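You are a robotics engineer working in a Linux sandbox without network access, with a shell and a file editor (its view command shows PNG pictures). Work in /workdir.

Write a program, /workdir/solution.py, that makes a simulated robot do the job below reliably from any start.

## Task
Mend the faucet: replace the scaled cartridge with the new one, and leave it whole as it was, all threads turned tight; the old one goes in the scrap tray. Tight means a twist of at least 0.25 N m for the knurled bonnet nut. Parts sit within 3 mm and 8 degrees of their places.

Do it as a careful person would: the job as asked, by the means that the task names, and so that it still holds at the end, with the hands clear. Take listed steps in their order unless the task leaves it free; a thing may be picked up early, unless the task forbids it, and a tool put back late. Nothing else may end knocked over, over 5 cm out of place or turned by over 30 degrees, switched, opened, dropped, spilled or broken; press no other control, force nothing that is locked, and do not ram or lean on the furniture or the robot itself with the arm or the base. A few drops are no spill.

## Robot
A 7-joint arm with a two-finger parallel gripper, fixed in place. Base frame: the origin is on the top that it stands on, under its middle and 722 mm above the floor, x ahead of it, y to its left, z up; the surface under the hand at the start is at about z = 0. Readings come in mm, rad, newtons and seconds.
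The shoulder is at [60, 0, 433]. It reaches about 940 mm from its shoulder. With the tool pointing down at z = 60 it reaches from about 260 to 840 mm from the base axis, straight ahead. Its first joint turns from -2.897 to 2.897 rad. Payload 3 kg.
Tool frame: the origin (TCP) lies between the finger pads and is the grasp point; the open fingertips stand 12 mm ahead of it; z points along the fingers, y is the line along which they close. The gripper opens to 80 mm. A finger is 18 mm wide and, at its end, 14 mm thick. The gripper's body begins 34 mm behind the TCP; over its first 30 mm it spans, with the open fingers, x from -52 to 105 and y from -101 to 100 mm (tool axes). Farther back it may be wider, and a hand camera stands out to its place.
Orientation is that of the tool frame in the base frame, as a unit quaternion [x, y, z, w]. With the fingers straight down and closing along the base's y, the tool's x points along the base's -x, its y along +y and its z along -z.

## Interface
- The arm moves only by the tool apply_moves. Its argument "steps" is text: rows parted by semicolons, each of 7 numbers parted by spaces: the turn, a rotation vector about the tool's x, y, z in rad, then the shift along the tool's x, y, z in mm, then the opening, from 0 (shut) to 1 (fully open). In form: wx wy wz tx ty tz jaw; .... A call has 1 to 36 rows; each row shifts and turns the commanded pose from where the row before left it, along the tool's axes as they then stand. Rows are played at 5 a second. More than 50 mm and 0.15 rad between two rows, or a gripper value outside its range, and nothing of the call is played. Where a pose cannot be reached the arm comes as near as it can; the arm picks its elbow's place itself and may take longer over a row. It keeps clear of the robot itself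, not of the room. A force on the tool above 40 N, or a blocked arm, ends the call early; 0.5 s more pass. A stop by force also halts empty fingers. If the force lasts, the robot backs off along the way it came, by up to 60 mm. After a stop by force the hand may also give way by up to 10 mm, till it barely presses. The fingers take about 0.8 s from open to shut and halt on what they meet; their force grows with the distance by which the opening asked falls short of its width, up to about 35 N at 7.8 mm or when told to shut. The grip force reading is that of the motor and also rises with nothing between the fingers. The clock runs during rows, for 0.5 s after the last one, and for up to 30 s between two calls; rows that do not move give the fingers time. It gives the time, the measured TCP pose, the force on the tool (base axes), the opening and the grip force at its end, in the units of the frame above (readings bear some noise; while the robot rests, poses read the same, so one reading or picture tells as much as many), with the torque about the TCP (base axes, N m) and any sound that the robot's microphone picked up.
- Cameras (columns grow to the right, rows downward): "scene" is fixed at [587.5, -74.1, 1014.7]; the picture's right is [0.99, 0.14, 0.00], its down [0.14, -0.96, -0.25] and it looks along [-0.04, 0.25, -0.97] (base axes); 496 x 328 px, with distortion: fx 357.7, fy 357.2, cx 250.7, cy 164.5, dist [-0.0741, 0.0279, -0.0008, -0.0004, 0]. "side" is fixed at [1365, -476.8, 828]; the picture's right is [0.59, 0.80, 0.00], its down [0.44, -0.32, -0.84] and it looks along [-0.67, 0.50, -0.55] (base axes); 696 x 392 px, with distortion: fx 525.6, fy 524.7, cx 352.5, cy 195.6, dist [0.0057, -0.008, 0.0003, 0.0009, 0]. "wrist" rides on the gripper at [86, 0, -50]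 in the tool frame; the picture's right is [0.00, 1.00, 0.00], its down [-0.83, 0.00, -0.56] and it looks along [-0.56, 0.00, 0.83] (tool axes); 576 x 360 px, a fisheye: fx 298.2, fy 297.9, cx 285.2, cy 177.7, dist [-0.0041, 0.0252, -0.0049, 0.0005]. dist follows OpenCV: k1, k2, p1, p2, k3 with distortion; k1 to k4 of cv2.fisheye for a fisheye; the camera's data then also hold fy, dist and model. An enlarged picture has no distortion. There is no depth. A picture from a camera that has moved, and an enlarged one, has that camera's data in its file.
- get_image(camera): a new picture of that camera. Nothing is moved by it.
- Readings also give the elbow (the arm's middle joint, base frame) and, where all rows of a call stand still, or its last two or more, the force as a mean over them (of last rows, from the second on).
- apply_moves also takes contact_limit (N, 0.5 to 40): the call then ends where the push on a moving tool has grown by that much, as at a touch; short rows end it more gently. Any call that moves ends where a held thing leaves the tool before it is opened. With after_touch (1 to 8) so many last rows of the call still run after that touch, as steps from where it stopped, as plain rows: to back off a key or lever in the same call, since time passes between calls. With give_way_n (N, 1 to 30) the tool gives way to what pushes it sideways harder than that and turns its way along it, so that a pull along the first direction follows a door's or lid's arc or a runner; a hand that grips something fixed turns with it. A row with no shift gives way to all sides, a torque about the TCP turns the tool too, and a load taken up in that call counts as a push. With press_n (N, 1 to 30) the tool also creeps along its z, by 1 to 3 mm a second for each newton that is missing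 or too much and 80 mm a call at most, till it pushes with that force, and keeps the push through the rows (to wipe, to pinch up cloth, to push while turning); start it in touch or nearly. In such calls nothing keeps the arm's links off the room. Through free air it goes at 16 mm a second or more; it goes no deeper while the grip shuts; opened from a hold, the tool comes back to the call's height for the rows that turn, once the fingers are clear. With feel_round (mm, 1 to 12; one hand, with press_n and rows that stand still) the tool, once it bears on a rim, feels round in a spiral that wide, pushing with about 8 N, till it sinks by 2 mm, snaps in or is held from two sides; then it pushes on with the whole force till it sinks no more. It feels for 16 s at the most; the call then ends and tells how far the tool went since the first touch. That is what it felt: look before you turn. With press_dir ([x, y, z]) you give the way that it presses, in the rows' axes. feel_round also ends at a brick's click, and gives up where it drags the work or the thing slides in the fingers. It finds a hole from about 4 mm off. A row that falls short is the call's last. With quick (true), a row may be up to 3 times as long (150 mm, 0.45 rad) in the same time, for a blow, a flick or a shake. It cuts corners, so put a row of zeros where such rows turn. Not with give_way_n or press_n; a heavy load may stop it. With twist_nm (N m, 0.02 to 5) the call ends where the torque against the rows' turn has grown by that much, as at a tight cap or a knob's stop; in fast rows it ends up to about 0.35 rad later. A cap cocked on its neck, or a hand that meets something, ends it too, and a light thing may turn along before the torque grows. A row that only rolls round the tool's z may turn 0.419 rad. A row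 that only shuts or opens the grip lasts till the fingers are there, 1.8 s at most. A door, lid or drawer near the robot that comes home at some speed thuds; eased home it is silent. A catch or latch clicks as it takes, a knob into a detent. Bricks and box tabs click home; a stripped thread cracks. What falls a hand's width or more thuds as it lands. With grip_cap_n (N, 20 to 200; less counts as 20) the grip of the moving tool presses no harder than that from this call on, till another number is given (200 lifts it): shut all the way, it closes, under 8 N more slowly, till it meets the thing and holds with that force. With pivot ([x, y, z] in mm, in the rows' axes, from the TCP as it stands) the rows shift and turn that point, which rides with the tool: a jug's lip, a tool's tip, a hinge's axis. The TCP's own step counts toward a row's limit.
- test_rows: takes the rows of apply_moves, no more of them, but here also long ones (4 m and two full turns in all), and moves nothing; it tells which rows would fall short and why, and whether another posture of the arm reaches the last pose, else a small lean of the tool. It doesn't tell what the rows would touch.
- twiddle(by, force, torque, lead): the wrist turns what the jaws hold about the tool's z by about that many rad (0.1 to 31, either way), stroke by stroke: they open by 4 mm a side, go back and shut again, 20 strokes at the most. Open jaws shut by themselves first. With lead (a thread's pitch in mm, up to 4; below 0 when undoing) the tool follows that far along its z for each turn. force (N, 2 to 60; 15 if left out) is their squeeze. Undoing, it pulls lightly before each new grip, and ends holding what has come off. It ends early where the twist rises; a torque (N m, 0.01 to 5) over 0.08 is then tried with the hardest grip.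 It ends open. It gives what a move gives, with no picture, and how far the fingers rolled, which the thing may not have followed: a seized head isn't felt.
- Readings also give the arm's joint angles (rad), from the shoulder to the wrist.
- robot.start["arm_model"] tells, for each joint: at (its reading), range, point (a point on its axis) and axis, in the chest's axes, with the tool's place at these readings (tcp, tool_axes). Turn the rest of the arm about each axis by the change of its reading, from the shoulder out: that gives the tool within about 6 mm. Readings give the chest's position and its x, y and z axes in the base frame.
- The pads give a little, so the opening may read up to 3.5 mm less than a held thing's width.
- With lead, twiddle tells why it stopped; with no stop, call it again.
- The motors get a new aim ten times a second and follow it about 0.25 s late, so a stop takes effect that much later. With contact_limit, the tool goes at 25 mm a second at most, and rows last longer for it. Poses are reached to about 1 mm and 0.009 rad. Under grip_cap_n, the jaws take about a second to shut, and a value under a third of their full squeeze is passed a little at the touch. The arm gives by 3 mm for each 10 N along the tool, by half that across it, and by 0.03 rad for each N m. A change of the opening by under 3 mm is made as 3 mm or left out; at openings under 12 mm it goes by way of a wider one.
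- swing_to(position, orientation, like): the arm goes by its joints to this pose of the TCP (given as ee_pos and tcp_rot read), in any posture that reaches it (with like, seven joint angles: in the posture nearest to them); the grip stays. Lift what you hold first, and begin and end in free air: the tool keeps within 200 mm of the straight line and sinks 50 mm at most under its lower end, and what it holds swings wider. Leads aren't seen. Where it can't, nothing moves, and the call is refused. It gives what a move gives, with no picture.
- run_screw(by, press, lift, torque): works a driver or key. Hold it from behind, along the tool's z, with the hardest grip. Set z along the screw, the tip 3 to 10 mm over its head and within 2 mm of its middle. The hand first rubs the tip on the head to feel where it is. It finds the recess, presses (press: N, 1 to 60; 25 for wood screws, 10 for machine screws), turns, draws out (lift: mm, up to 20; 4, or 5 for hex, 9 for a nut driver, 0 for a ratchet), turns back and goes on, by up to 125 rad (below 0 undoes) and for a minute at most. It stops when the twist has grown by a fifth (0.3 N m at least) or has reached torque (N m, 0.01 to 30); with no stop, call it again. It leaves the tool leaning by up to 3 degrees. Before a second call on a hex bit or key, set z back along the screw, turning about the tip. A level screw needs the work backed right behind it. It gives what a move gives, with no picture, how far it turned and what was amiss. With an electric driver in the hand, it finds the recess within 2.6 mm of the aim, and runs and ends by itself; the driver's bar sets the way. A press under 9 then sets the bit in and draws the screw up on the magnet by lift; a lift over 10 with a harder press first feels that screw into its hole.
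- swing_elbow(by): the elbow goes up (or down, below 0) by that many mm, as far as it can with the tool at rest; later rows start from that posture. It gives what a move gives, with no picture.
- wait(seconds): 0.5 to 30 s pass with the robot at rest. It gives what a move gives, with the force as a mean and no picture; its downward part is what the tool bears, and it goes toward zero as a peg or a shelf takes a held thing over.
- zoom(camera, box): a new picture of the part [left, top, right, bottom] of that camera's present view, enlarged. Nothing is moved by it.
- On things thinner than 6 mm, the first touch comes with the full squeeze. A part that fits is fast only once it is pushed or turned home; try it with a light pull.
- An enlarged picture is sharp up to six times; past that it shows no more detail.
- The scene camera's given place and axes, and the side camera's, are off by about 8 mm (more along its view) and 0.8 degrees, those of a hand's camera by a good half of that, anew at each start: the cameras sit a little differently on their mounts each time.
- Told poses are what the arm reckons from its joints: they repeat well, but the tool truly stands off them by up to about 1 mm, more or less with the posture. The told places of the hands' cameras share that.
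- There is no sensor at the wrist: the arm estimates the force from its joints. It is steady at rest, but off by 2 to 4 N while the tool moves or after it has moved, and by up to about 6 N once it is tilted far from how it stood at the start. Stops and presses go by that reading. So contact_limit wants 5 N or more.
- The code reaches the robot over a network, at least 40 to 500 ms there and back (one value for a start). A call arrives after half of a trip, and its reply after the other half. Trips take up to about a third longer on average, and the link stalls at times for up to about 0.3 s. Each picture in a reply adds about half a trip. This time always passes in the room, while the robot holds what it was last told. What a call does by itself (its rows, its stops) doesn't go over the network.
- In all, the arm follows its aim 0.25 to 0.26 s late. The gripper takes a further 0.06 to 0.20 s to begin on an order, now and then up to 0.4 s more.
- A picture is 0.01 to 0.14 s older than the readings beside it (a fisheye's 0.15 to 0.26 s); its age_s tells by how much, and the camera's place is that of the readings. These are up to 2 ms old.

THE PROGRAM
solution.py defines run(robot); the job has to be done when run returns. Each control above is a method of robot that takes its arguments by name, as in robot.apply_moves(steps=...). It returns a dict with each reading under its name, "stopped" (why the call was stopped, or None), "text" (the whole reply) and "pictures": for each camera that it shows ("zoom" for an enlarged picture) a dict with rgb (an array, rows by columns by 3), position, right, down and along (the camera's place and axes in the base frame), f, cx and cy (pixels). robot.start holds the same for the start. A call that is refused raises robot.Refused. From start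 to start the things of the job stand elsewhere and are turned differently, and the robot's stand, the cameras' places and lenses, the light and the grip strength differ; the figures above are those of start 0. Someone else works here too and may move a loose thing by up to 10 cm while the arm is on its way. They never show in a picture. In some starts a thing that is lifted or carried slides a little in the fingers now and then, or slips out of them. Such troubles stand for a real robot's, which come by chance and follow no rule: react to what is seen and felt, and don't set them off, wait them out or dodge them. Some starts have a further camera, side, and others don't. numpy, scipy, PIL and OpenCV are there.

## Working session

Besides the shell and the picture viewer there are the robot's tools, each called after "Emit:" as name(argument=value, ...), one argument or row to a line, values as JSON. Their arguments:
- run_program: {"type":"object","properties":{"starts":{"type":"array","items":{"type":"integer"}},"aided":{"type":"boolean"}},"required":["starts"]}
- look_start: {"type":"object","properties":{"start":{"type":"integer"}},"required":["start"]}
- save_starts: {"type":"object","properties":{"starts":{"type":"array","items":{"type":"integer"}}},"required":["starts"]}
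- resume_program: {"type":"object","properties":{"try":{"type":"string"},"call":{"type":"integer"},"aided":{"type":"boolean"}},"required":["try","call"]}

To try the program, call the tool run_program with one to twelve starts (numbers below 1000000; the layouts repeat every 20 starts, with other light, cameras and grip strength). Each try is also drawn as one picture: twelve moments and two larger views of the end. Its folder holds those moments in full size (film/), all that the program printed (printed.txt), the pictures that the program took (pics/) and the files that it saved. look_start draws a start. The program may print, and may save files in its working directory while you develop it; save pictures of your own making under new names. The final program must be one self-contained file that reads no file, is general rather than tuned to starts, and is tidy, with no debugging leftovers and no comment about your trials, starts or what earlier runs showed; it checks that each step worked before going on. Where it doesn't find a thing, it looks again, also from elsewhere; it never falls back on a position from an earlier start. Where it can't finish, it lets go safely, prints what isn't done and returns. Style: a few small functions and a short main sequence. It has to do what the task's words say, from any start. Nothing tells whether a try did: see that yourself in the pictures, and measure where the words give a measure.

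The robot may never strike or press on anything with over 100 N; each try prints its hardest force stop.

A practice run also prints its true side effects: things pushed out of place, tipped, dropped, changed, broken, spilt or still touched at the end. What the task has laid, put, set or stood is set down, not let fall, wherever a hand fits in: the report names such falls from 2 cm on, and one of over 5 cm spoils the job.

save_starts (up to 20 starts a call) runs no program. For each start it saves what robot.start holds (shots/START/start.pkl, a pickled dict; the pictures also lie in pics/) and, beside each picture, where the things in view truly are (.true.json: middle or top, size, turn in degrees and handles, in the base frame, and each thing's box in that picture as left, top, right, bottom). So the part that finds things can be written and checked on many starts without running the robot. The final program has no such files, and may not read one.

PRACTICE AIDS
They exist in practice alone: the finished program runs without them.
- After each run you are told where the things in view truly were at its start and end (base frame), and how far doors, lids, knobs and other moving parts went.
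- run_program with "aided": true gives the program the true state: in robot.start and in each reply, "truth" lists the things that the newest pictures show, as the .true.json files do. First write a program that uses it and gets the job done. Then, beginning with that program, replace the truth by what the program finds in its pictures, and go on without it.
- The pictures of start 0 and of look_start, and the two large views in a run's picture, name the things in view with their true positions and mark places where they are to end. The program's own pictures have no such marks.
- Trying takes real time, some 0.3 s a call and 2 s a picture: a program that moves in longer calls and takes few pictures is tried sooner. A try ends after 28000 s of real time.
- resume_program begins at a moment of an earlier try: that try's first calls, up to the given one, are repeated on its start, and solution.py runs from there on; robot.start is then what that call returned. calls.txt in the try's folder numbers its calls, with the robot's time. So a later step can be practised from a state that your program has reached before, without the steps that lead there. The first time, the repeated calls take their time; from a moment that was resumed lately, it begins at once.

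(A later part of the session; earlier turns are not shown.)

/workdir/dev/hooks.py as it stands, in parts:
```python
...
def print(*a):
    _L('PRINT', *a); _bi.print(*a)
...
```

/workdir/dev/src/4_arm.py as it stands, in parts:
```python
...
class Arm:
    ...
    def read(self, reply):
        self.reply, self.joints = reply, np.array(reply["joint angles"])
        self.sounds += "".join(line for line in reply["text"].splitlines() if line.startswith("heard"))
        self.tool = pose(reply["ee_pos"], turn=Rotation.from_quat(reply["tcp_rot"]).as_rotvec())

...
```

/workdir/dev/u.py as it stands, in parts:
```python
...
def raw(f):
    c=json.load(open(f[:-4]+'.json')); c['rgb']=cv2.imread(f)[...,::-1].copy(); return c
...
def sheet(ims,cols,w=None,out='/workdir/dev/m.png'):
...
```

```bash
cd /workdir/dev; cat src/6_job.py; cat hooks.py; cat lg.sh; cat sub.py
```

```text
# ---------------------------------------------------------------- the job

THREAD, LEAD = 5.0, 1.5                                     # the nut's travel, in all and for each turn
NUT_GRIP, STROKE = 18.0, 4 * np.pi / 3                       # the hand's height on the nut, and its turn between grips
TIGHT = 0.55                                                # N m; well over what is asked for, as the arm feels it roughly


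def glimpses(shop):
    """Pictures that may show the faucet, each with the stretch of bench to search: (picture, centre, radius)."""
    for camera, data in sorted(shop.robot.start["pictures"].items()):
        yield Picture(data, shop.bench[camera]), shop.arm.shoulder, 850
    for swing in (0, 0.7, -0.7, -1.4, 1.4):
        place = shop.arm.shoulder * (1, 1, 0) + carry(pose(yaw=swing), (520, 0, 0))
        picture = shop.look(place, 560, lean=0.2)
        if picture:
            yield picture, place, 350
        yield Picture(shop.robot.get_image(camera="scene")["pictures"]["scene"], shop.bench["scene"]), shop.arm.shoulder, 850


def find_faucet(shop, whole):
    for picture, centre, radius in glimpses(shop):
        T, quality = shop.spot(whole, [picture], centre, radius)
        closer = quality > 0.7 * SURE and shop.look(carry(T, WHOLE.middle), 450, [0], 190, 0.15)
        if closer:
            whole.pose, quality = shop.spot(whole, [closer], carry(T, WHOLE.middle), 80)
            if quality > 0.8 * SURE:
                return closer
    raise Trouble("the faucet is nowhere to be seen")


def calibrate(shop, whole, pictures):
    """How the faucet stands and how the hand's camera truly sits, from several pictures of the faucet."""
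    fits = []
    for picture in pictures:
        starts = search(WHOLE, [grounded(WHOLE, whole.pose, 0 * UP)], grid(whole.middle(), 30, 2), picture, 2)
        T, quality = shop.refine(whole, starts, [picture], (10, 10, 10, 0.02, 0.02, 0.03), 4)
        fits += [(picture, T)] * int(quality > 0.8 * SURE)
    if len(fits) < 4:
        raise Mishap("the faucet does not show clearly")
    level, x = pose(whole.pose[:3, 3] * (1, 1, 0), yaw_of(whole.pose)), np.zeros(12)
    spread = np.array([20, 20, 1, 0.002, 0.002, 0.1, 4, 4, 8, 0.008, 0.008, 0.008])

    def sighting(picture, T):
        seen, pixels, normals, _ = picture.outline(WHOLE, T, picture.screens)
        scale = picture.scale(T[:3, 3])
        miss, clear = picture.nearest_edges(pixels, normals, 2 * scale)
        return picture, WHOLE.points[seen], pixels + miss[:, None] * normals, normals / scale, clear * 6 / len(seen) ** 0.5

    def misses(x, sightings):
        rows = [x / spread]
        for picture, points, edges, normals, weights in sightings:
            miss = ((picture.project(carry(nudged(level, x[:6]), points), nudged(picture.told, x[6:])) - edges) * normals).sum(1)
            rows.append(weights * miss / (1 + (miss / 0.7) ** 2) ** 0.25)
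        return np.concatenate(rows)

    for _ in range(4):
        x = least_squares(misses, x, x_scale=spread, args=([sighting(*entry) for entry in fits],)).x
        fits = [(picture, picture.pose @ inv(nudged(picture.told, x[6:])) @ nudged(level, x[:6])) for picture, _ in fits]
    return nudged(level, x[:6]), nudged(np.eye(4), x[6:])


def find_surroundings(shop):
    """Finds the things round the faucet from high above it, and from beside it if one that is needed is missing."""
    centre = shop.faucet.pose[:3, 3]
    for place in [centre, *grid(centre, 250, 250)[[0, 1, 3, 4]]]:
        pictures = list(filter(None, (shop.look(place, 580, [winding], lean=0.3) for winding in (2.1, 0, -2.1))))
        shop.overviews += pictures
        for thing in (shop.leaflet, shop.carton, shop.tray, shop.new):
            if not thing.known:
                thing.pose, quality = shop.spot(thing, pictures, place, 500)
                thing.known = quality > 0.8 * SURE
        if shop.tray.known and shop.new.known:
            return
    raise Trouble("the scrap tray or the new cartridge is nowhere to be seen")


def survey(shop):
    if not shop.faucet.known:
        whole = Thing("faucet", WHOLE, 9)
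        pictures = [find_faucet(shop, whole)]
        for far, winding, lean in ((290, -1.5, 0.3), (270, -2.3, -0.1), (270, 0, 0.4), (320, 1.2, -0.1), (270, 2.3, 0.15)):
            pictures.append(shop.look(whole.middle() + 55 * UP, far, [winding], 125, lean))
        T, shop.mount = calibrate(shop, whole, filter(None, pictures))
        for thing, height in ((shop.faucet, 0), (shop.old, CARTRIDGE_SEAT), (shop.nut, NUT_SEAT), (shop.lever, LEVER_SEAT)):
            thing.at(raised(T, height))
    find_surroundings(shop)


def offset(shop, part):
    """How far a part is from the faucet's axis, and how high."""
    x, y, z = carry(inv(shop.faucet.pose), part.pose[:3, 3])
    return np.hypot(x, y), z


def strokes(shop, angle, pace, **options):
    """Turns the nut by an angle (above 0 does it up) again and again, leaning a little the way it goes.
    After each stroke it yields, with the nut still in the grip, why the stroke was stopped."""
    arm, shop.held = shop.arm, None
    grips = [raised(shop.faucet.pose, NUT_SEAT + NUT_GRIP) @ hand_pose(0 * UP, yaw_of(inv(shop.faucet.pose) @ shop.nut.pose) + spin)
             for spin in TWELFTHS]
    start = min(grips, key=lambda T: abs(arm.winding(T) + angle / 2))
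    way = [start @ pose((np.sign(angle) + LEAD * turn / 2 / np.pi) * UP, turn) for turn in np.linspace(0, angle, 12 * pace + 1)]
    arm.grip(64)
    shop.follow(arm.way(start, 10))
    arm.settle()
    for _ in range(12):
        shop.width = arm.grip(0)
        yield shop.follow([start, *way], **options)
        arm.grip(64)
        shop.follow([arm.aim, *way[::-pace], start], still=1)
    raise Mishap("the bonnet nut turns and turns")


def comes_free(shop):
    """Whether the gripped part follows a light pull."""
    height = shop.arm.tool[2, 3]
    shop.move(raised(shop.arm.aim, 5), 1.3, still=2)
    return shop.arm.tool[2, 3] > height + 3


def unscrew(shop):
    """Turns the gripped nut back till a light pull lifts it."""
    if not comes_free(shop):
        for stopped in strokes(shop, -STROKE, 1):
            if stopped:
                raise Mishap("the bonnet nut does not turn")
            shop.hold = hand_pose((shop.arm.tool[2, 3] - shop.faucet.pose[2, 3] - NUT_SEAT - THREAD) * UP, 0)
            if comes_free(shop):
                break
    shop.held = shop.nut


def pick(shop, part, goals):
    """Takes a part up, first standing it upright where no grip leads to a goal; returns the goal."""
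    for _ in range(4):
        shop.locate(part)
        goal = shop.take(part, goals)
        direct = goal is not None
        if not direct and (goal := shop.take(part, shop.parking(part))) is None:
            raise Mishap(f"the hand cannot get at the {part.name}")
        away, height = offset(shop, part)
        if part is shop.nut and away < 5 and height < NUT_SEAT + THREAD + 2:
            unscrew(shop)
            goal = shop.plan(part, shop.hold, goals if direct else shop.parking(part))[1]
        shop.lift()
        if direct:
            return goal
        shop.set_down(goal)
        part.known = False
    raise Mishap(f"the {part.name} does not stay upright")


def take_off(shop, part):
    """Takes a part off the faucet and sets it aside."""
    if not part.known:
        shop.locate(part)
    if clearance(part.shape, raised(part.pose, 20), FAUCET, shop.faucet.pose) < 15 or offset(shop, part)[1] > 45:
        shop.set_down(pick(shop, part, shop.parking(part)))


def scrap_old(shop):
    old, tray = shop.old, shop.tray
    shop.locate(tray)
    goal = pick(shop, old, shop.resting(old, [(0, carry(tray.pose, 4 * UP))]))
    shop.travel(raised(goal @ shop.hold, HOVER))
    shop.confirm(tray)
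    shop.set_down(goal)
    pictures = shop.locate(old)
    tray.pose, quality = shop.refine(tray, [tray.pose], pictures, (3, 3, 1, 0.005, 0.005, 0.05))
    tray.known = quality > 0.5 * SURE
    if not tray.known or (np.abs(carry(inv(tray.pose) @ old.pose, old.shape.middle)) > (45, 30, 26)).any():
        raise Mishap("the scaled cartridge is not in the tray")


def line_up(shop, seat, height):
    """Brings the held part over its seat (in the faucet's frame) as one picture of the two shows them."""
    part, arm = shop.held, shop.arm
    shop.travel(raised(shop.faucet.pose @ seat, height) @ shop.hold)
    arm.settle()
    expected = arm.tool @ inv(shop.hold)
    picture = shop.snap(expected[:3, 3] - 10 * UP, 65)
    held, quality = shop.refine(part, [raised(expected, -slide) for slide in (0, 4, 8)], [picture], (1, 1, 4, 0.02, 0.02, 0.05), 3)
    if quality < 0.7 * SURE:
        raise Mishap(f"the {part.name} sits askew in the fingers")
    shop.hold = inv(held) @ arm.tool
    faucet, quality = shop.refine(shop.faucet, [shop.faucet.pose], [picture], (0.5, 0.5, 0.1, 0.001, 0.001, 0.002), 2)
    goal = (faucet if quality > 0.5 * SURE else shop.faucet.pose) @ seat @ shop.hold
    shop.move(raised(goal, height), still=1)
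    arm.settle()
    return goal


def put_on(shop, part, seat, yaws, height):
    """Takes a part up and lowers it, from a height, till it rests at a seat on the faucet."""
    def goals(hold):
        if hold[2, 2] < -0.88 and hold[2, 3] > part.grips[0][0]:
            for yaw in yaws:
                yield 0, raised(shop.faucet.pose, seat) @ pose(yaw=yaw)

    seat = inv(shop.faucet.pose) @ pick(shop, part, goals)
    for _ in range(3):
        goal = line_up(shop, seat, height)
        shop.move(raised(goal, -5), 2.5, contact_limit=10)
        if shop.arm.tool[2, 3] > goal[2, 3] + 3:
            shop.follow([shop.arm.aim], still=4, press_n=10, feel_round=3, press_dir=(-shop.arm.tool[2, :3]).tolist())
            shop.arm.aim = shop.arm.tool
            shop.move(raised(shop.arm.aim, goal[2, 3] - shop.arm.aim[2, 3] - 4), 2, contact_limit=6)
        if shop.arm.tool[2, 3] < goal[2, 3] + 3:
            return
    raise Mishap(f"the {part.name} does not go on")


def check_seated(shop, part, seat, play, yaw=np.pi):
    """Looks whether a part sits straight on the faucet, within `play` of a height and `yaw` of the spout."""
    pictures = shop.locate(part)
    away, height = offset(shop, part)
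    if away > 2 or abs(height - seat) > play or tilt_of(part.pose) > 0.07 or abs(yaw_of(inv(shop.faucet.pose) @ part.pose)) > yaw:
        raise Mishap(f"the {part.name} does not sit right")
    return pictures


def fit_new(shop):
    put_on(shop, shop.new, CARTRIDGE_SEAT, [0], 35)
    shop.let_go()
    check_seated(shop, shop.new, CARTRIDGE_SEAT, 1.8, 0.08)


def tighten(shop):
    """Turns the nut till it takes the full twist and yields no more."""
    arm = shop.arm
    for _ in range(4):
        arm.read(shop.robot.twiddle(by=20, force=20, torque=TIGHT, lead=LEAD))
        arm.aim, arm.opening = arm.tool, 70
        if abs(arm.reply["fingers rolled"]) < 0.6 and any(sign in (arm.reply["stopped"] or "") for sign in ("torque", "too hard")):
            return
    raise Mishap("the bonnet nut does not come tight")


def screw_on(shop):
    nut, arm = shop.nut, shop.arm
    put_on(shop, nut, NUT_SEAT + THREAD, TWELFTHS, 49)
    shop.let_go()
    check_seated(shop, nut, NUT_SEAT + THREAD, 2)
    shop.travel(raised(nut.pose, HOVER) @ hand_pose(0 * UP, heading_of(arm.aim) - yaw_of(nut.pose)))
    any(islice(strokes(shop, STROKE, 2, twist_nm=TIGHT), int(2 * np.pi * THREAD / LEAD / STROKE - 0.5)))
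    tighten(shop)
    shop.move(raised(arm.aim, HOVER), 10)
    nut.at(raised(shop.faucet.pose, NUT_SEAT) @ pose(yaw=heading_of(arm.aim) - yaw_of(shop.faucet.pose)))
    pictures = check_seated(shop, nut, NUT_SEAT, 1.8)
    shop.new.pose, _ = shop.refine(shop.new, [shop.new.pose], pictures, (0.5, 0.5, 0.5, 0.003, 0.003, 0.1), 2)


def press_on(shop):
    arm, shop.arm.sounds = shop.arm, ""
    put_on(shop, shop.lever, LEVER_SEAT + 1, [yaw_of(inv(shop.faucet.pose) @ shop.new.pose) / 2], 26)
    rest = arm.tool
    for depth in (10, 12, 14, 16, 18, 21):
        if "snap" in arm.sounds or shop.move(raised(rest, -depth), 1.5, still=2):
            break
    shop.move(raised(arm.tool, -0.5), 2)
    shop.let_go()
    check_seated(shop, shop.lever, LEVER_SEAT, 2.5, 0.11)
    if "snap" not in arm.sounds:
        raise Mishap("the lever did not snap home")


def persist(shop, step, *details, goes=6):
    """Does a step, and does it again after a mishap."""
    for left in reversed(range(goes)):
        try:
            shop.empty_hand()
            return step(shop, *details)
        except Mishap as mishap:
            print(f"Mishap: {mishap}.")
            if not left:
                raise


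def withdraw(shop):
    """Sets down anything still held and raises the hand clear."""
    try:
        persist(shop, Shop.empty_hand, goes=3)
    except Mishap:
        shop.let_go()
    shop.move(raised(shop.arm.aim, max(0, 260 - shop.arm.aim[2, 3])))


def run(robot):
    shop = Shop(robot)
    steps = [("find the faucet, the tray and the new cartridge", survey),
             ("take the lever off", take_off, shop.lever),
             ("take the bonnet nut off", take_off, shop.nut),
             ("put the scaled cartridge in the tray", scrap_old),
             ("fit the new cartridge", fit_new),
             ("screw the bonnet nut tight", screw_on),
             ("press the lever on", press_on)]
    try:
        while steps:
            persist(shop, *steps[0][1:])
            steps.pop(0)
        print("The faucet is mended.")
    except (Trouble, robot.Refused) as trouble:
        print(f"Stopped, as {trouble}. Not done: {'; '.join(step[0] for step in steps)}.")
    withdraw(shop)


# ======== dev hooks ========
import time as _time, traceback as _tb, builtins as _bi
_log = open('log.txt', 'a'); _S = {}
def _L(*a):
    s = _S.get('shop'); _log.write(('%6.1f ' % s.arm.reply['clock'] if s else '') + 'c%d ' % _S.get('n', 0) + ' '.join(str(x) for x in a) + '\n'); _log.flush()
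def _sh(T): return '%s y%.1f t%.1f' % (np.round(T[:3, 3], 1).tolist(), np.degrees(yaw_of(T)), np.degrees(tilt_of(T)))
def _hd(T): return '%s h%.0f l%.0f' % (np.round(T[:3, 3], 1).tolist(), np.degrees(wrap(heading_of(T))), np.degrees(np.arctan2(T[2, 0], -T[2, 2])))
def _wrapm(cls, name, fmt):
    f = getattr(cls, name) if cls else globals()[name]
    def g(*a, **k):
        t = _time.process_time(); r = f(*a, **k); m = fmt(r, *a, **k)
        if m: _L(name, m, '(%.1fs)' % (_time.process_time() - t))
        return r
    setattr(cls, name, g) if cls else globals().__setitem__(name, g)
_wrapm(Shop, 'refine', lambda r, s, th, st, p, *a, **k: '%s n%d p%d %s q%.2f' % (th.name, len(st), len(p), _sh(r[0]), r[1]))
_wrapm(Shop, 'spot', lambda r, s, th, *a, **k: th.name)
_wrapm(Shop, 'take', lambda r, s, th, *a, **k: '%s %s' % (th.name, None if r is None else 'w%.1f hold %s hand %s goal %s' % (s.width, _hd(s.hold), _hd(s.arm.tool), _sh(r))))
_wrapm(Shop, 'travel', lambda r, s, g: '%s q%s' % (_hd(g), np.round(s.arm.joints, 1).tolist()))
_wrapm(None, 'calibrate', lambda r, s, *a: 'mount %s %s F %s' % (np.round(r[1][:3, 3], 2), np.round(np.degrees(rotvec(r[1])), 2), _sh(r[0])))
_wrapm(None, 'line_up', lambda r, s, *a: 'hold %s goal %s' % (_hd(s.hold), _hd(r)))
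_wrapm(None, 'comes_free', lambda r, s, *a, **k: '%s %s w%.1f F%s T%s' % (r, _hd(s.arm.tool), s.arm.reply['width'], s.arm.reply['ft_force'], s.arm.reply['torque']))
_wrapm(None, 'check_seated', lambda r, s, p, *a: '%s %s' % (p.name, [round(float(v), 2) for v in offset(s, p)]))
_init = Shop.__init__
def _ini(self, robot):
    _init(self, robot); _S['shop'] = self
Shop.__init__ = _ini
_fol = Arm.follow
def _follow(self, way, still=0, **o):
    r = _fol(self, way, still, **o); h = [l for l in self.reply['text'].split('\n') if l.startswith('heard')]
    if r or h or o or _S.get('verbose'): _L('  >', o, _hd(self.tool), 'w%.1f' % self.reply['width'], 'F', self.reply['ft_force'], 'T', self.reply['torque'], (r or '')[:110], h)
    return r
Arm.follow = _follow
class _R:
    def __init__(s, r): s.r = r; s.start = r.start; s.Refused = r.Refused
    def __getattr__(s, n):
        f = getattr(s.r, n)
        def g(**k):
            _S['n'] = _S.get('n', 0) + 1; r = f(**k)
            if n == 'twiddle' or (n == 'swing_to' and r['stopped']): _L(n, repr(r.get('fingers rolled')), r['ee_pos'], 'w', r['width'], 'elbow', r['elbow'], np.round(r['joint angles'], 1).tolist(), r['stopped'], [l for l in r['text'].split('\n') if l.startswith(('heard', 'fingers', 'strokes'))])
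            if r.get('truth'): _L('    truth', '; '.join('%s %s y%s t%s' % (t['name'][-8:], t.get('centre', t.get('top')), t.get('yaw'), t.get('tilt')) for t in r['truth'] if 'leaf' not in t['name']))
            return r
        return g
def print(*a):
    _L('PRINT', *a); _bi.print(*a)
_run = run
def run(robot):
    t = _time.time()
    try: _run(_R(robot))
    except Exception: _L(_tb.format_exc()); _bi.print(_tb.format_exc()[-700:])
    _L('end real %.0fs cpu %.0fs' % (_time.time() - t, _time.process_time()))
#!/bin/bash
# lg.sh run from to : log between sim times
awk -v a=$2 -v b=$3 '$1+0>=a && $1+0<=b' /workdir/runs/$1/log.txt | sed -e 's/stopped in row/STOP/; s/the force on the tool changed by as much as was asked.*\[/touch [/; s/; the commanded pose.*\[/ [/; s/ ([0-9.]*s)$//; s/, .press_dir.: \[[^]]*\]//' | cut -c1-${4:-200}
def sub(f,*pairs):
    f='/workdir/dev/src/'+f if '/' not in f else f; s=open(f).read()
    for a,b in zip(pairs[::2],pairs[1::2]):
        assert s.count(a)==1,(a,s.count(a)); s=s.replace(a,b)
    open(f,'w').write(s)
```

```bash
cd /workdir; cat dev/u.py; ls runs | tail -30; grep -n "PRINT" runs/022_start53/log.txt | head -20
```

```text
import json,glob,sys,pickle,time,os
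for _f in sorted(glob.glob('/workdir/dev/src/*.py')): exec(compile(open(_f).read(),_f,'exec'))
rad=np.radians
def raw(f):
    c=json.load(open(f[:-4]+'.json')); c['rgb']=cv2.imread(f)[...,::-1].copy(); return c
def load(f,mount=np.eye(4),bench=None):
    c=raw(f); return Picture(c,bench_hue(c['rgb']) if bench is None else bench,mount)
def overlay(p,items,screens=(),k=1):
    im=cv2.resize(p.data['rgb'][...,::-1],None,fx=k,fy=k)
    for n,(sh,T) in enumerate(items):
        px=p.outline(sh,T,screens)[1]
        for u in px: cv2.circle(im,tuple(np.round(((u+.5)*k-.5)*8).astype(int)),8,[(0,255,0),(255,0,255),(255,255,0)][n%3],-1,cv2.LINE_AA,3)
    return im
def sheet(ims,cols,w=None,out='/workdir/dev/m.png'):
    if w:
        h=max(int(w*i.shape[0]/i.shape[1]) for i in ims); o=[]
        for i in ims:
            j=cv2.resize(i,(w,int(w*i.shape[0]/i.shape[1])),interpolation=cv2.INTER_AREA); c=np.zeros((h,w,3),np.uint8); c[:len(j)]=j; o.append(c)
        ims=o
    ims=list(ims)
    while len(ims)%cols: ims.append(ims[0]*0)
    cv2.imwrite(out,np.vstack([np.hstack(ims[i:i+cols]) for i in range(0,len(ims),cols)]))
def show(T): return np.round(T[:3,3],1).tolist(), round(np.degrees(yaw_of(T)),1), round(np.degrees(tilt_of(T)),1)
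def shot(s):
    st=pickle.load(open(f'/workdir/shots/{s}/start.pkl','rb')); T={}
    for f in glob.glob(f'/workdir/shots/{s}/pics/*.true.json'):
        for t in json.load(open(f))['things']: T[t['name']]=t
    return st,T
014_start27
014_start28
014_start29
014_start30
014_start31
015_start0
016_start0
017_start0
018_start0
019_start41
019_start42
019_start43
019_start44
019_start45
019_start46
020_start0
021_start0
022_start47
022_start48
022_start49
022_start50
022_start51
022_start52
022_start53
022_start54
022_start55
022_start56
022_start57
022_start58
023_start54
40:  82.3 c31 PRINT Mishap: the arm was stopped on its way.
163: 488.0 c199 PRINT Mishap: the lever sits askew in the fingers.
180: 528.3 c220 PRINT Mishap: the lever sits askew in the fingers.
197: 567.3 c240 PRINT Mishap: the lever sits askew in the fingers.
214: 605.5 c259 PRINT Mishap: the lever sits askew in the fingers.
231: 643.7 c278 PRINT Mishap: the lever sits askew in the fingers.
248: 684.1 c299 PRINT Mishap: the lever sits askew in the fingers.
249: 684.1 c299 PRINT Stopped, as the lever sits askew in the fingers. Not done: press the lever on.
```

```bash
cd /workdir; grep -n "PRINT" runs/022_start56/log.txt | head -20; cat dev/exp.py
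```

```text
41:  92.7 c30 PRINT Mishap: the lever slipped in the fingers.
128: 360.3 c151 PRINT Mishap: the bonnet nut slipped in the fingers.
140: 382.3 c164 PRINT Mishap: the bonnet nut has been moved.
194: 627.5 c232 PRINT Mishap: the arm was stopped on its way.
196: 630.3 c234 PRINT Mishap: the arm was stopped on its way.
198: 633.2 c236 PRINT Mishap: the arm was stopped on its way.
200: 636.2 c238 PRINT Mishap: the arm was stopped on its way.
202: 639.1 c240 PRINT Mishap: the arm was stopped on its way.
204: 642.1 c242 PRINT Mishap: the arm was stopped on its way.
205: 642.1 c242 PRINT Stopped, as the arm was stopped on its way. Not done: press the lever on.
207: 645.0 c244 PRINT Mishap: the arm was stopped on its way.
209: 648.0 c246 PRINT Mishap: the arm was stopped on its way.
211: 651.0 c248 PRINT Mishap: the arm was stopped on its way.

def run(robot):
    shop=Shop(robot); arm=shop.arm
    def rep(tag): print(tag, np.round(arm.tool[:3,3]), np.round(arm.aim[:3,3]), round(np.degrees(norm(rotvec(inv(arm.tool)@arm.aim))),1), np.round(arm.joints,1), arm.reply['clock'], arm.reply['stopped'])
    for T in (hand_pose((900,-100,400),-2.0,0.0), hand_pose((200,-60,220),-1.0,-0.6)):
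        print(arm.solve(T))
        arm.follow(arm.way(T,35),still=1); rep('short'); print([l for l in arm.reply['text'].split('\n')[7:] if not l.startswith(('chest','elbow','joint a'))])
        arm.follow([arm.aim],still=2); rep('still')
        arm.follow(between(arm.tool,pose((0,40,0))@arm.tool,20),still=2); rep('side')
        arm.follow(arm.way(hand_pose((500,0,350),-2.0,0.0),35),still=1); rep('back')
        arm.aim=arm.tool
```

```bash
cd /workdir; dev/lg.sh 022_start53 55 110 190; echo; dev/lg.sh 022_start53 455 530 170
```

```text
  63.7 c19 travel [571.8, 233.7, 358.7] h0 l0 q[0.4, 0.1, -0.0, 2.1, 0.0, 0.9, -2.7]
  63.7 c20 refine lever n1 p1 [521.0, 234.6, 111.5] y179.5 t1.1 q0.81
  66.9 c21 travel [519.9, 184.4, 358.8] h-90 l0 q[0.4, -0.1, -0.0, 2.3, -0.0, 0.9, -1.2]
  66.9 c22 refine lever n5 p2 [521.6, 234.1, 112.5] y-180.0 t0.9 q0.77
  66.9 c22 refine lever n1 p2 [521.5, 234.1, 112.5] y-179.9 t0.9 q0.77
  66.9 c22 refine lever n1 p2 [521.2, 234.2, 112.4] y-179.9 t0.0 q0.77
  71.3 c23 travel [521.2, 234.2, 167.4] h-120 l0 q[0.5, 0.4, -0.0, 2.3, 0.0, 0.4, -0.6]
  73.4 c26 refine lever n1 p1 [521.1, 234.0, 112.4] y-179.7 t0.0 q0.71
  77.1 c28   > {'contact_limit': 8} [521.7, 234.1, 126.8] h-119 l0 w60.1 F [-0.2, 1.3, 3.3] T [-0.06, -0.09, 0.15]  []
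  79.0 c29 take lever w43.6 hold [0.9, -0.9, 14.8] h60 l-0 hand [520.2, 234.9, 127.2] h-119 l-0 goal [341.7, 474.5, 0.0] y-150.0 t0.0
  82.3 c31   > {} [519.4, 232.5, 137.9] h-119 l0 w43.6 F [1.9, 2.3, -0.1] T [-0.17, 0.05, -0.01] STOP 2: the force on the tool passed its limit at 40 N (the readings are from after the stop)
  82.3 c31 PRINT Mishap: the arm was stopped on its way.
  87.8 c33 travel [340.4, 474.7, 54.8] h-90 l-0 q[0.9, 0.8, 0.1, 2.1, -0.2, 0.3, -0.4]
  91.3 c34   > {'contact_limit': 6} [340.1, 474.9, 25.2] h-90 l-0 w43.6 F [2.2, 0.7, 1.4] T [-0.02, 0.15, 0.07] STOP 14: touch []
  98.2 c37 travel [515.3, 225.1, 241.0] h-120 l0 q[0.5, 0.2, 0.0, 2.4, -0.0, 0.6, -0.6]
  98.2 c38 refine bonnet nut n1 p1 [521.8, 233.3, 85.0] y174.3 t0.6 q0.63
  98.2 c38 refine bonnet nut n8 p1 [556.6, 231.2, 39.2] y133.8 t87.9 q0.55
  98.2 c38 spot bonnet nut
 102.0 c39 travel [531.2, 226.9, 242.6] h-30 l0 q[0.2, 0.2, 0.2, 2.3, -0.1, 0.6, -2.1]
 102.0 c40 refine bonnet nut n5 p2 [521.6, 234.7, 84.3] y166.0 t2.8 q0.69
 102.0 c40 refine bonnet nut n1 p2 [521.6, 235.0, 84.5] y164.3 t3.8 q0.67
 102.0 c40 refine bonnet nut n1 p2 [521.6, 234.5, 84.7] y164.9 t0.0 q0.57
 108.0 c41 travel [521.8, 234.0, 140.0] h-76 l-4 q[0.4, 0.5, 0.1, 2.3, 0.1, 0.3, -1.4]

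 456.6 c180 travel [511.4, 229.5, 241.0] h-150 l0 q[0.7, 0.2, -0.2, 2.4, 0.1, 0.6, -0.1]
 456.6 c181 refine bonnet nut n1 p1 [520.4, 233.9, 85.2] y-165.1 t0.4 q0.89
 460.1 c182 travel [525.4, 223.6, 242.8] h-60 l0 q[0.4, 0.2, 0.0, 2.3, -0.0, 0.6, -1.6]
 460.1 c183 refine bonnet nut n5 p2 [521.2, 234.7, 83.6] y-164.8 t1.2 q0.77
 460.1 c183 refine bonnet nut n1 p2 [521.2, 234.7, 83.6] y-164.8 t1.2 q0.77
 460.1 c183 refine bonnet nut n1 p2 [521.2, 234.3, 84.0] y-164.7 t0.0 q0.72
 460.1 c183 check_seated bonnet nut [0.54, 83.57]
 460.1 c183 refine new cartridge n1 p2 [521.4, 234.7, 66.4] y-179.7 t0.0 q0.57
 463.8 c184 travel [384.3, 449.1, 237.6] h-30 l0 q[0.7, 0.3, 0.2, 2.2, -0.1, 0.6, -1.6]
 463.8 c185 refine lever n1 p1 [341.7, 476.3, -4.9] y-149.7 t6.4 q0.63
 463.8 c185 refine lever n8 p1 [340.8, 477.8, -5.2] y-150.6 t4.6 q0.68
 463.8 c185 spot lever
 467.9 c186 travel [313.5, 435.3, 242.0] h-120 l0 q[1.0, 0.2, 0.1, 2.4, -0.0, 0.6, 0.0]
 467.9 c187 refine lever n5 p2 [341.5, 477.4, -1.3] y-151.5 t1.4 q0.62
 467.9 c187 refine lever n1 p2 [341.4, 477.5, -1.3] y-151.5 t1.4 q0.62
 467.9 c187 refine lever n1 p2 [341.2, 477.3, -1.2] y-151.1 t0.0 q0.61
 471.7 c188 travel [341.2, 477.3, 53.8] h-91 l-0 q[0.9, 0.8, 0.1, 2.1, -0.2, 0.3, -0.4]
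 473.8 c191 refine lever n1 p1 [341.4, 477.8, -1.2] y-151.4 t0.0 q0.49
 477.5 c193   > {'contact_limit': 8} [341.1, 478.3, 14.3] h-92 l-0 w60.1 F [2.8, 2.3, 2.0] T [-0.17, 0.14, 0.07]  []
 479.4 c194 take lever w43.9 hold [0.2, -0.5, 15.3] h60 l-0 hand [341.0, 478.2, 14.1] h-92 l-0 goal [521.7, 234.5, 112.4] y-180.0 t0.0
 486.0 c196 travel [521.6, 235.1, 153.7] h-120 l-0 q[0.5, 0.4, 0.0, 2.3, -0.0, 0.4, -0.6]
 488.0 c199 refine lever n3 p1 [523.0, 234.4, 140.7] y179.8 t0.4 q0.26
 488.0 c199 PRINT Mishap: the lever sits askew in the fingers.
 493.8 c201 travel [341.3, 474.9, 55.3] h-90 l-0 q[0.9, 0.8, 0.1, 2.1, -0.2, 0.3, -0.4]
 498.3 c202   > {'contact_limit': 6} [342.6, 475.6, 13.9] h-90 l-0 w43.9 F [1.5, 1.1, 0.2] T [-0.03, 0.03, 0.14] STOP 19: touch []
 503.8 c205 travel [342.3, 425.2, 225.9] h-90 l0 q[0.8, 0.2, 0.2, 2.4, -0.1, 0.5, -0.5]
 503.8 c206 refine lever n1 p1 [345.3, 476.5, -17.4] y-153.4 t6.0 q0.33
 503.8 c206 refine lever n8 p1 [343.2, 474.7, -0.4] y-148.5 t1.2 q0.67
 503.8 c206 spot lever
 507.9 c207 travel [393.6, 474.1, 246.9] h0 l0 q[0.6, 0.4, 0.4, 2.1, -0.2, 0.7, -2.0]
 507.9 c208 refine lever n5 p2 [343.8, 474.8, -0.8] y-148.8 t1.1 q0.67
 507.9 c208 refine lever n1 p2 [343.9, 474.7, -0.8] y-148.8 t1.2 q0.66
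 507.9 c208 refine lever n1 p2 [343.4, 475.4, -1.6] y-149.0 t0.0 q0.62
 512.4 c209 travel [343.4, 475.4, 53.4] h-89 l0 q[1.0, 0.8, 0.0, 2.1, -0.0, 0.3, -0.5]
 514.4 c212 refine lever n1 p1 [343.6, 475.8, -1.6] y-149.2 t0.0 q0.44
 518.2 c214   > {'contact_limit': 8} [344.0, 476.9, 13.3] h-89 l0 w60.1 F [0.8, 0.9, 1.2] T [0.1, -0.04, 0.08]  []
 519.9 c215 take lever w43.9 hold [-0.7, -0.6, 14.7] h60 l0 hand [343.9, 476.7, 13.1] h-89 l0 goal [521.7, 234.5, 112.4] y-180.0 t0.0
 526.2 c217 travel [522.4, 235.2, 153.1] h-120 l0 q[0.6, 0.4, -0.1, 2.3, 0.1, 0.4, -0.6]
 528.3 c220 refine lever n3 p1 [522.4, 234.3, 130.3] y-179.0 t0.3 q0.15
 528.3 c220 PRINT Mishap: the lever sits askew in the fingers.
```

```bash
cd /workdir; dev/lg.sh 022_start56 75 125 190; echo; dev/lg.sh 022_start56 580 633 230
```

```text
  79.8 c23 travel [307.2, 497.9, 165.4] h-75 l0 q[1.1, 0.5, 0.0, 2.2, -0.0, 0.5, -0.7]
  81.1 c25 refine lever n1 p1 [307.4, 497.9, 110.5] y-134.6 t0.0 q0.71
  85.9 c27   > {'contact_limit': 8} [307.4, 497.8, 125.0] h-75 l0 w60.1 F [1.8, -1.8, 2.6] T [0.15, 0.22, -0.02]  []
  87.9 c28 take lever w43.9 hold [-0.6, 0.4, 15.0] h60 l0 hand [308.1, 498.1, 125.5] h-75 l-0 goal [7.4, 528.1, 0.0] y-90.0 t0.0
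  90.4 c29   > {} [307.2, 497.7, 142.3] h-75 l-0 w43.9 F [1.6, -0.8, -3.4] T [0.01, 0.2, 0.0]  ['heard: pop']
  92.7 c30   > {} [211.2, 507.8, 126.9] h-61 l0 w0.0 F [1.5, -1.6, 0.8] T [0.05, 0.15, -0.01] STOP 7: the held thing left the tool ['heard: thud']
  92.7 c30 PRINT Mishap: the lever slipped in the fingers.
  99.2 c34 travel [239.3, 456.9, 246.6] h-60 l0 q[1.1, 0.1, 0.1, 2.4, -0.0, 0.6, -0.9]
  99.2 c35 refine lever n1 p1 [208.6, 507.8, 112.7] y-121.3 t1.7 q0.03
  99.2 c35 refine lever n8 p1 [264.6, 431.7, 45.2] y-94.6 t179.2 q0.83
  99.2 c35 spot lever
 103.8 c36 travel [288.4, 389.4, 252.3] h-60 l0 q[1.0, 0.0, 0.0, 2.6, 0.0, 0.5, -1.1]
 108.0 c38 travel [221.9, 407.8, 252.3] h-150 l0 q[1.1, 0.0, 0.1, 2.6, -0.0, 0.5, 0.7]
 108.0 c39 refine lever n5 p2 [263.8, 431.8, 43.1] y8.6 t178.7 q0.79
 108.0 c39 refine lever n1 p2 [263.9, 431.7, 43.2] y37.8 t179.0 q0.78
 111.4 c40 travel [298.5, 493.4, 240.5] h-150 l0 q[1.1, 0.3, 0.0, 2.2, -0.0, 0.6, 0.6]
 111.4 c41 refine bonnet nut n1 p1 [307.1, 497.9, 83.8] y-140.2 t0.7 q0.68
 115.7 c42 travel [311.8, 488.9, 241.2] h-60 l0 q[0.8, 0.3, 0.3, 2.2, -0.1, 0.6, -0.9]
 115.7 c43 refine bonnet nut n5 p2 [307.2, 497.9, 83.3] y-150.0 t0.3 q0.92
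 115.7 c43 refine bonnet nut n1 p2 [307.2, 498.0, 83.3] y-150.0 t0.3 q0.92
 115.7 c43 refine bonnet nut n1 p2 [307.2, 497.9, 83.3] y-150.0 t0.0 q0.92
 122.9 c44 travel [307.2, 497.9, 138.8] h-60 l-0 q[0.9, 0.6, 0.2, 2.2, -0.2, 0.4, -0.8]

 581.2 c216 travel [298.5, 493.4, 240.5] h-150 l0 q[1.3, 0.3, -0.2, 2.2, 0.1, 0.6, 0.5]
 581.2 c217 refine bonnet nut n1 p1 [307.3, 497.8, 83.2] y-143.5 t0.2 q0.92
 585.5 c218 travel [312.0, 488.9, 240.7] h-60 l0 q[1.0, 0.3, 0.0, 2.2, -0.0, 0.6, -1.0]
 585.5 c219 refine bonnet nut n5 p2 [307.2, 497.7, 83.5] y-143.5 t0.1 q0.92
 585.5 c219 refine bonnet nut n1 p2 [307.2, 497.7, 83.5] y-143.5 t0.1 q0.92
 585.5 c219 refine bonnet nut n1 p2 [307.2, 497.7, 83.5] y-143.5 t0.0 q0.92
 585.5 c219 check_seated bonnet nut [0.44, 83.54]
 585.5 c219 refine new cartridge n1 p2 [307.3, 497.7, 65.7] y-133.3 t0.0 q0.60
 588.6 c220 travel [288.2, 389.5, 250.2] h-60 l0 q[1.0, 0.0, 0.1, 2.6, 0.0, 0.5, -1.1]
 588.6 c221 refine lever n1 p1 [264.8, 430.6, 45.5] y50.4 t179.2 q0.84
 592.9 c222 travel [222.6, 406.8, 252.5] h-150 l0 q[1.1, 0.0, 0.1, 2.6, -0.0, 0.5, 0.7]
 592.9 c223 refine lever n5 p2 [263.9, 431.8, 43.2] y35.3 t178.4 q0.76
 592.9 c223 refine lever n1 p2 [263.9, 431.8, 43.2] y37.2 t178.3 q0.76
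 592.9 c223 take lever None
 606.9 c224 travel [262.6, 431.5, 76.8] h18 l32 q[1.3, 0.6, -0.1, 2.3, -2.0, 0.3, -0.4]
 609.5 c227 refine lever n1 p1 [264.8, 432.0, 43.2] y37.2 t178.3 q0.72
 614.2 c229   > {'contact_limit': 8} [263.3, 432.2, 36.7] h18 l31 w60.1 F [0.1, -1.1, 1.4] T [0.09, 0.02, 0.25]  []
 616.2 c230 take lever w43.7 hold [1.1, 1.3, 6.1] h30 l-150 hand [263.2, 432.2, 37.0] h17 l32 goal [24.4, 518.3, 56.3] y-60.0 t101.9
 627.5 c232   > {} [149.5, 474.7, 81.7] h164 l-6 w43.7 F [-0.7, -0.8, -2.0] T [-0.02, -0.15, -0.17] out of reach []
 627.5 c232 PRINT Mishap: the arm was stopped on its way.
 630.3 c234   > {} [149.1, 475.0, 86.9] h164 l-6 w43.7 F [1.5, -1.8, -1.9] T [-0.07, 0.04, 0.08] out of reach []
 630.3 c234 PRINT Mishap: the arm was stopped on its way.
```

```bash
cd /workdir; for r in runs/019_* runs/022_*; do echo -n "$(basename $r): "; grep -E "refine (lever|bonnet nut|new cartridge) n3 p1|line_up" $r/log.txt | awk '/refine/{printf "%s %s ", substr($4,1,3), $(NF-1)} /line_up/{printf "%s; ", $8}'; echo; done; grep -h "PRINT Mishap" runs/019_*/log.txt runs/022_*/log.txt | sed 's/.*Mishap: //' | sort | uniq -c; ls runs/022_start53/pics | tail -5
```

```text
019_start41: new q0.75 h119; bon q0.91 h-30; lev q0.68 h-120; 
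019_start42: new q0.78 h180; bon q0.91 h0; lev q0.63 h-120; 
019_start43: new q0.79 h-0; bon q0.91 h0; lev q0.73 h61; 
019_start44: new q0.82 h-90; bon q0.92 h-0; lev q0.68 h-121; 
019_start45: new q0.81 h90; bon q0.92 h-30; lev q0.45 h60; 
019_start46: new q0.81 h-152; bon q0.93 h-0; lev q0.76 h-121; 
022_start47: new q0.82 h-119; bon q0.94 h-30; lev q0.73 h-122; 
022_start48: new q0.79 h-1; bon q0.91 h-0; bon q0.87 h0; lev q0.57 h60; 
022_start49: new q0.75 h-180; bon q0.91 h-0; bon q0.90 h-0; bon q0.90 h-0; lev q0.70 h-120; 
022_start50: new q0.78 h30; bon q0.90 h0; bon q0.91 h-0; bon q0.89 h1; lev q0.51 h60; 
022_start51: new q0.77 h61; bon q0.88 h-120; lev q0.56 h61; 
022_start52: new q0.83 h62; bon q0.92 h0; lev q0.80 h60; 
022_start53: new q0.76 h61; bon q0.91 h-0; lev q0.26 lev q0.15 lev q0.18 lev q0.26 lev q0.25 lev q0.16 
022_start54: new q0.75 h-29; bon q0.92 h-0; bon q0.93 h-0; lev q0.65 h-120; 
022_start55: new q0.79 h151; new q0.66 h152; new q0.81 h153; new q0.80 h-120; bon q0.94 h-0; lev q0.71 h-122; 
022_start56: new q0.71 h119; bon q0.91 h30; 
022_start57: new q0.74 h29; bon q0.92 h30; lev q0.54 h59; 
022_start58: new q0.78 h90; new q0.74 h60; bon q0.92 h0; lev q0.62 h61; 
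     10 the arm was stopped on its way.
      6 the bonnet nut does not come tight.
      3 the bonnet nut has been moved.
      2 the bonnet nut slipped in the fingers.
      2 the lever has been moved.
      6 the lever sits askew in the fingers.
      2 the lever slipped in the fingers.
      1 the new cartridge does not go on.
      1 the new cartridge does not sit right.
      1 the new cartridge has been moved.
      1 the new cartridge slipped in the fingers.
      2 the scaled cartridge slipped in the fingers.
330_zoom.png
333_zoom.json
333_zoom.png
343_zoom.json
343_zoom.png
```

```bash
cd /workdir; ls runs/022_start53/pics | grep png | tr '\n' ' '; cat > dev/t.py <<'E'
exec(open('/workdir/dev/u.py').read())
fs=sorted(glob.glob('/workdir/runs/022_start53/pics/*zoom.png'))
for f in fs:
    c=raw(f)
    if abs(c['position'][2]-204)<3: print(f, c['position'], c['rgb'].shape)
E
python3 dev/t.py
```

```text
000_scene.png 000_side.png 000_wrist.png 003_zoom.png 005_zoom.png 008_zoom.png 010_zoom.png 013_zoom.png 015_zoom.png 018_wrist.png 020_wrist.png 023_wrist.png 026_zoom.png 028_zoom.png 033_zoom.png 049_zoom.png 052_zoom.png 057_zoom.png 105_zoom.png 107_zoom.png 110_zoom.png 112_zoom.png 118_zoom.png 125_zoom.png 131_zoom.png 134_zoom.png 136_zoom.png 139_zoom.png 144_zoom.png 153_zoom.png 159_zoom.png 162_zoom.png 164_zoom.png 166_zoom.png 169_zoom.png 178_zoom.png 187_zoom.png 189_zoom.png 217_zoom.png 219_zoom.png 221_zoom.png 224_zoom.png 228_zoom.png 236_zoom.png 244_zoom.png 246_zoom.png 250_zoom.png 259_zoom.png 267_zoom.png 269_zoom.png 272_zoom.png 280_zoom.png 288_zoom.png 290_zoom.png 292_zoom.png 301_zoom.png 308_zoom.png 310_zoom.png 314_zoom.png 321_zoom.png 328_zoom.png 330_zoom.png 333_zoom.png 343_zoom.png /workdir/runs/022_start53/pics/164_zoom.png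 [469.5, 382.5, 206.3] (576, 576, 3)
/workdir/runs/022_start53/pics/178_zoom.png [479.4, 159.5, 203.6] (576, 576, 3)
/workdir/runs/022_start53/pics/236_zoom.png [479.0, 159.9, 204.2] (576, 576, 3)
/workdir/runs/022_start53/pics/259_zoom.png [480.2, 159.7, 203.3] (576, 576, 3)
/workdir/runs/022_start53/pics/280_zoom.png [479.8, 158.3, 204.0] (576, 576, 3)
/workdir/runs/022_start53/pics/301_zoom.png [477.5, 158.7, 203.2] (576, 576, 3)
/workdir/runs/022_start53/pics/321_zoom.png [479.6, 158.6, 204.0] (576, 576, 3)
/workdir/runs/022_start53/pics/343_zoom.png [479.9, 159.5, 204.2] (576, 576, 3)
```

```bash
cd /workdir; cat > dev/t.py <<'E'
exec(open('/workdir/dev/u.py').read())
d='/workdir/runs/022_start53/pics/'
ims=[cv2.imread(d+f'{n}_zoom.png') for n in (228,236,259,224)]
sheet(ims,4,400)
E
rm -f dev/m.png; python3 dev/t.py
```

```text
(no output)
```

View /workdir/dev/m.png

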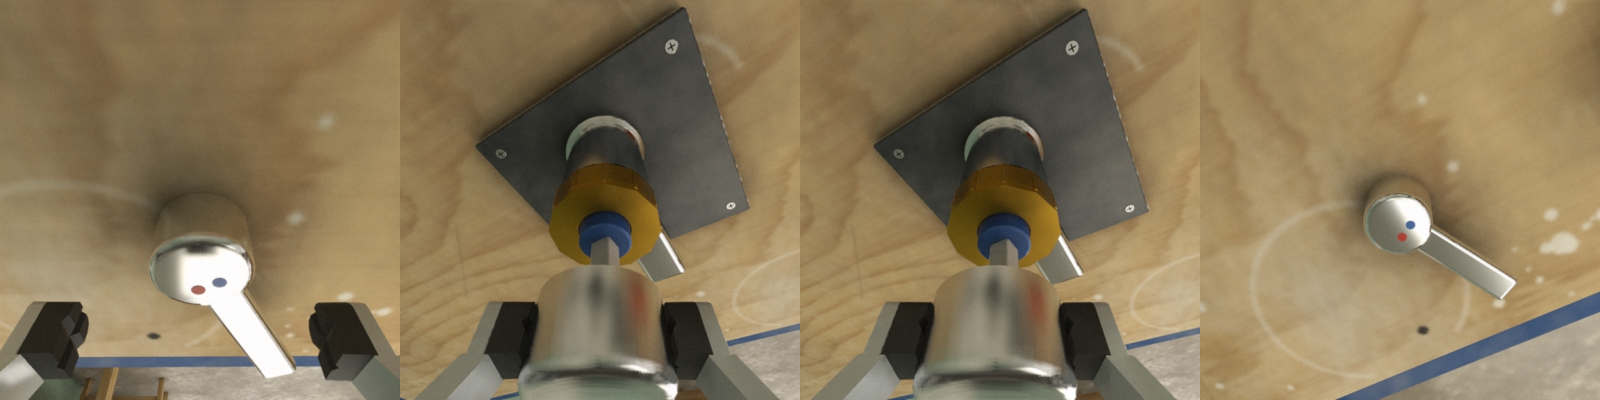

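```bash
cd /workdir; grep -n "new cartridge\|PRINT\|feel_round" runs/022_start55/log.txt | grep -v "spot" | sed -e 's/stopped in row/STOP/; s/ ([0-9.]*s)$//' | cut -c1-150 | head -40; echo;  grep -n "new cartridge\|PRINT\|feel_round" runs/022_start58/log.txt | grep -v "spot" | sed -e 's/stopped in row/STOP/; s/ ([0-9.]*s)$//' | cut -c1-150 | head -24
```

```text
27:  44.0 c18 refine new cartridge n24 p3 [259.8, 255.1, -1.6] y140.8 t1.0 q0.48
88: 239.2 c105 refine new cartridge n1 p1 [260.2, 255.9, -0.1] y133.3 t0.8 q0.70
90: 243.3 c107 refine new cartridge n5 p2 [260.4, 256.1, 0.1] y133.3 t0.6 q0.67
91: 243.3 c107 refine new cartridge n12 p2 [260.2, 256.1, -0.2] y-150.4 t0.4 q0.75
92: 243.3 c107 refine new cartridge n1 p2 [260.4, 256.2, -0.1] y-152.5 t0.0 q0.75
94: 252.2 c111 refine new cartridge n1 p1 [260.0, 256.0, -0.1] y-152.7 t0.0 q0.77
96: 257.3 c114 take new cartridge w22.7 hold [-0.7, 0.1, 45.9] h150 l0 hand [260.7, 256.2, 45.8] h-2 l0 goal [328.5, 350.7, 66.4] y45.0 t0.0
98: 267.2 c119 refine new cartridge n3 p1 [327.9, 350.5, 101.8] y44.5 t0.2 q0.79
102: 291.2 c124   > {'press_n': 10, 'feel_round': 3, 'press_dir': [-0.009355737194659946, -0.005344419835203707, 0.9999419519942994]} [330.1, 351.2, 1
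105: 296.3 c129 refine new cartridge n3 p1 [327.6, 352.1, 102.4] y44.4 t0.7 q0.66
109: 320.1 c134   > {'press_n': 10, 'feel_round': 3, 'press_dir': [0.0036506158790795052, 0.002579608702732476, 0.9999900092614147]} [328.5, 350.0, 12
112: 325.3 c139 refine new cartridge n3 p1 [328.8, 350.9, 101.2] y43.9 t0.3 q0.81
116: 349.0 c144   > {'press_n': 10, 'feel_round': 3, 'press_dir': [-0.009244401102294485, -0.005517464644062672, 0.9999420476368425]} [329.4, 350.7, 1
118: 350.2 c145 PRINT Mishap: the new cartridge does not go on.
122: 364.4 c152 refine new cartridge n1 p1 [507.5, 259.1, -13.5] y125.0 t0.4 q0.35
123: 364.4 c152 refine new cartridge n8 p1 [507.2, 260.6, 0.9] y27.9 t0.3 q0.85
126: 368.2 c154 refine new cartridge n5 p2 [507.5, 261.4, -0.7] y27.8 t0.3 q0.65
127: 368.2 c154 refine new cartridge n12 p2 [507.4, 261.4, -0.7] y27.7 t0.3 q0.65
128: 368.2 c154 refine new cartridge n1 p2 [507.4, 261.6, -0.7] y27.9 t0.0 q0.65
130: 376.6 c159 refine new cartridge n1 p1 [507.6, 262.4, -0.6] y28.2 t0.1 q0.78
132: 381.7 c162 take new cartridge w23.0 hold [0.0, -0.1, 45.5] h-120 l-0 hand [507.6, 262.4, 44.9] h-92 l0 goal [328.5, 350.7, 66.4] y45.0 t0.0
134: 389.3 c167 refine new cartridge n3 p1 [328.0, 350.6, 102.1] y45.4 t0.5 q0.80
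139: 401.2 c175 refine new cartridge n1 p1 [328.5, 349.6, 67.4] y43.3 t0.5 q0.81
141: 404.8 c177 refine new cartridge n5 p2 [328.7, 350.1, 66.6] y43.8 t0.6 q0.77
142: 404.8 c177 refine new cartridge n12 p2 [328.7, 350.0, 66.6] y43.8 t0.7 q0.77
143: 404.8 c177 refine new cartridge n1 p2 [328.5, 350.5, 66.7] y43.0 t0.0 q0.77
144: 404.8 c177 check_seated new cartridge [0.22, 65.95]
182: 602.7 c230 refine new cartridge n1 p2 [328.4, 350.9, 66.5] y46.0 t0.0 q0.54
191: 615.5 c238 PRINT Mishap: the lever has been moved.
218: 663.0 c267 PRINT The faucet is mended.

27:  49.0 c18 refine new cartridge n24 p3 [728.6, 189.0, -2.7] y59.1 t0.9 q0.50
96: 282.1 c112 refine new cartridge n1 p1 [729.4, 187.9, -1.2] y37.0 t0.3 q0.79
98: 286.3 c114 refine new cartridge n5 p2 [729.1, 188.5, 0.3] y36.1 t0.4 q0.71
99: 286.3 c114 refine new cartridge n12 p2 [729.1, 188.4, 0.4] y125.1 t0.3 q0.79
100: 286.3 c114 refine new cartridge n1 p2 [729.1, 188.2, 0.4] y124.9 t0.0 q0.80
102: 293.9 c118 refine new cartridge n1 p1 [728.9, 187.9, 0.3] y124.8 t0.0 q0.77
104: 300.8 c121 take new cartridge w22.8 hold [-0.6, -0.1, 46.2] h90 l0 hand [729.3, 187.5, 46.5] h-145 l0 goal [568.4, 235.7, 65.9] y-180.0 t0.0
106: 307.9 c125 refine new cartridge n3 p1 [567.9, 236.6, 101.7] y-179.5 t0.5 q0.78
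111: 322.9 c133 refine new cartridge n1 p1 [568.7, 234.9, 66.5] y-177.2 t0.5 q0.84
113: 327.1 c135 refine new cartridge n5 p2 [568.7, 235.9, 65.6] y-178.4 t0.4 q0.79
114: 327.1 c135 refine new cartridge n12 p2 [568.7, 235.6, 65.6] y84.9 t0.2 q0.79
115: 327.1 c135 refine new cartridge n1 p2 [568.8, 235.7, 65.6] y85.3 t0.0 q0.79
116: 327.1 c135 PRINT Mishap: the new cartridge does not sit right.
118: 330.0 c137 refine new cartridge n1 p1 [567.9, 236.0, 67.8] y86.1 t0.4 q0.79
120: 334.3 c139 refine new cartridge n5 p2 [569.5, 235.4, 65.9] y88.6 t0.8 q0.79
121: 334.3 c139 refine new cartridge n12 p2 [569.4, 235.4, 66.0] y179.1 t0.8 q0.80
122: 334.3 c139 refine new cartridge n1 p2 [569.1, 235.7, 66.1] y-176.1 t0.0 q0.78
124: 341.8 c143 refine new cartridge n1 p1 [569.1, 235.2, 66.0] y-176.3 t0.0 q0.75
126: 348.0 c146 take new cartridge w23.0 hold [-0.5, 0.1, 46.5] h60 l0 hand [569.6, 235.1, 112.5] h-116 l0 goal [568.4, 235.7, 65.9] y-180.0 t0.0
128: 353.8 c150 refine new cartridge n3 p1 [568.4, 236.2, 101.1] y-179.8 t0.6 q0.74
133: 368.9 c158 refine new cartridge n1 p1 [567.8, 234.6, 67.0] y176.1 t0.5 q0.85
135: 373.1 c160 refine new cartridge n5 p2 [568.3, 235.3, 65.9] y176.6 t0.3 q0.82
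136: 373.1 c160 refine new cartridge n12 p2 [568.3, 235.3, 65.9] y176.5 t0.3 q0.82
137: 373.1 c160 refine new cartridge n1 p2 [568.4, 235.5, 65.8] y176.2 t0.0 q0.80
```

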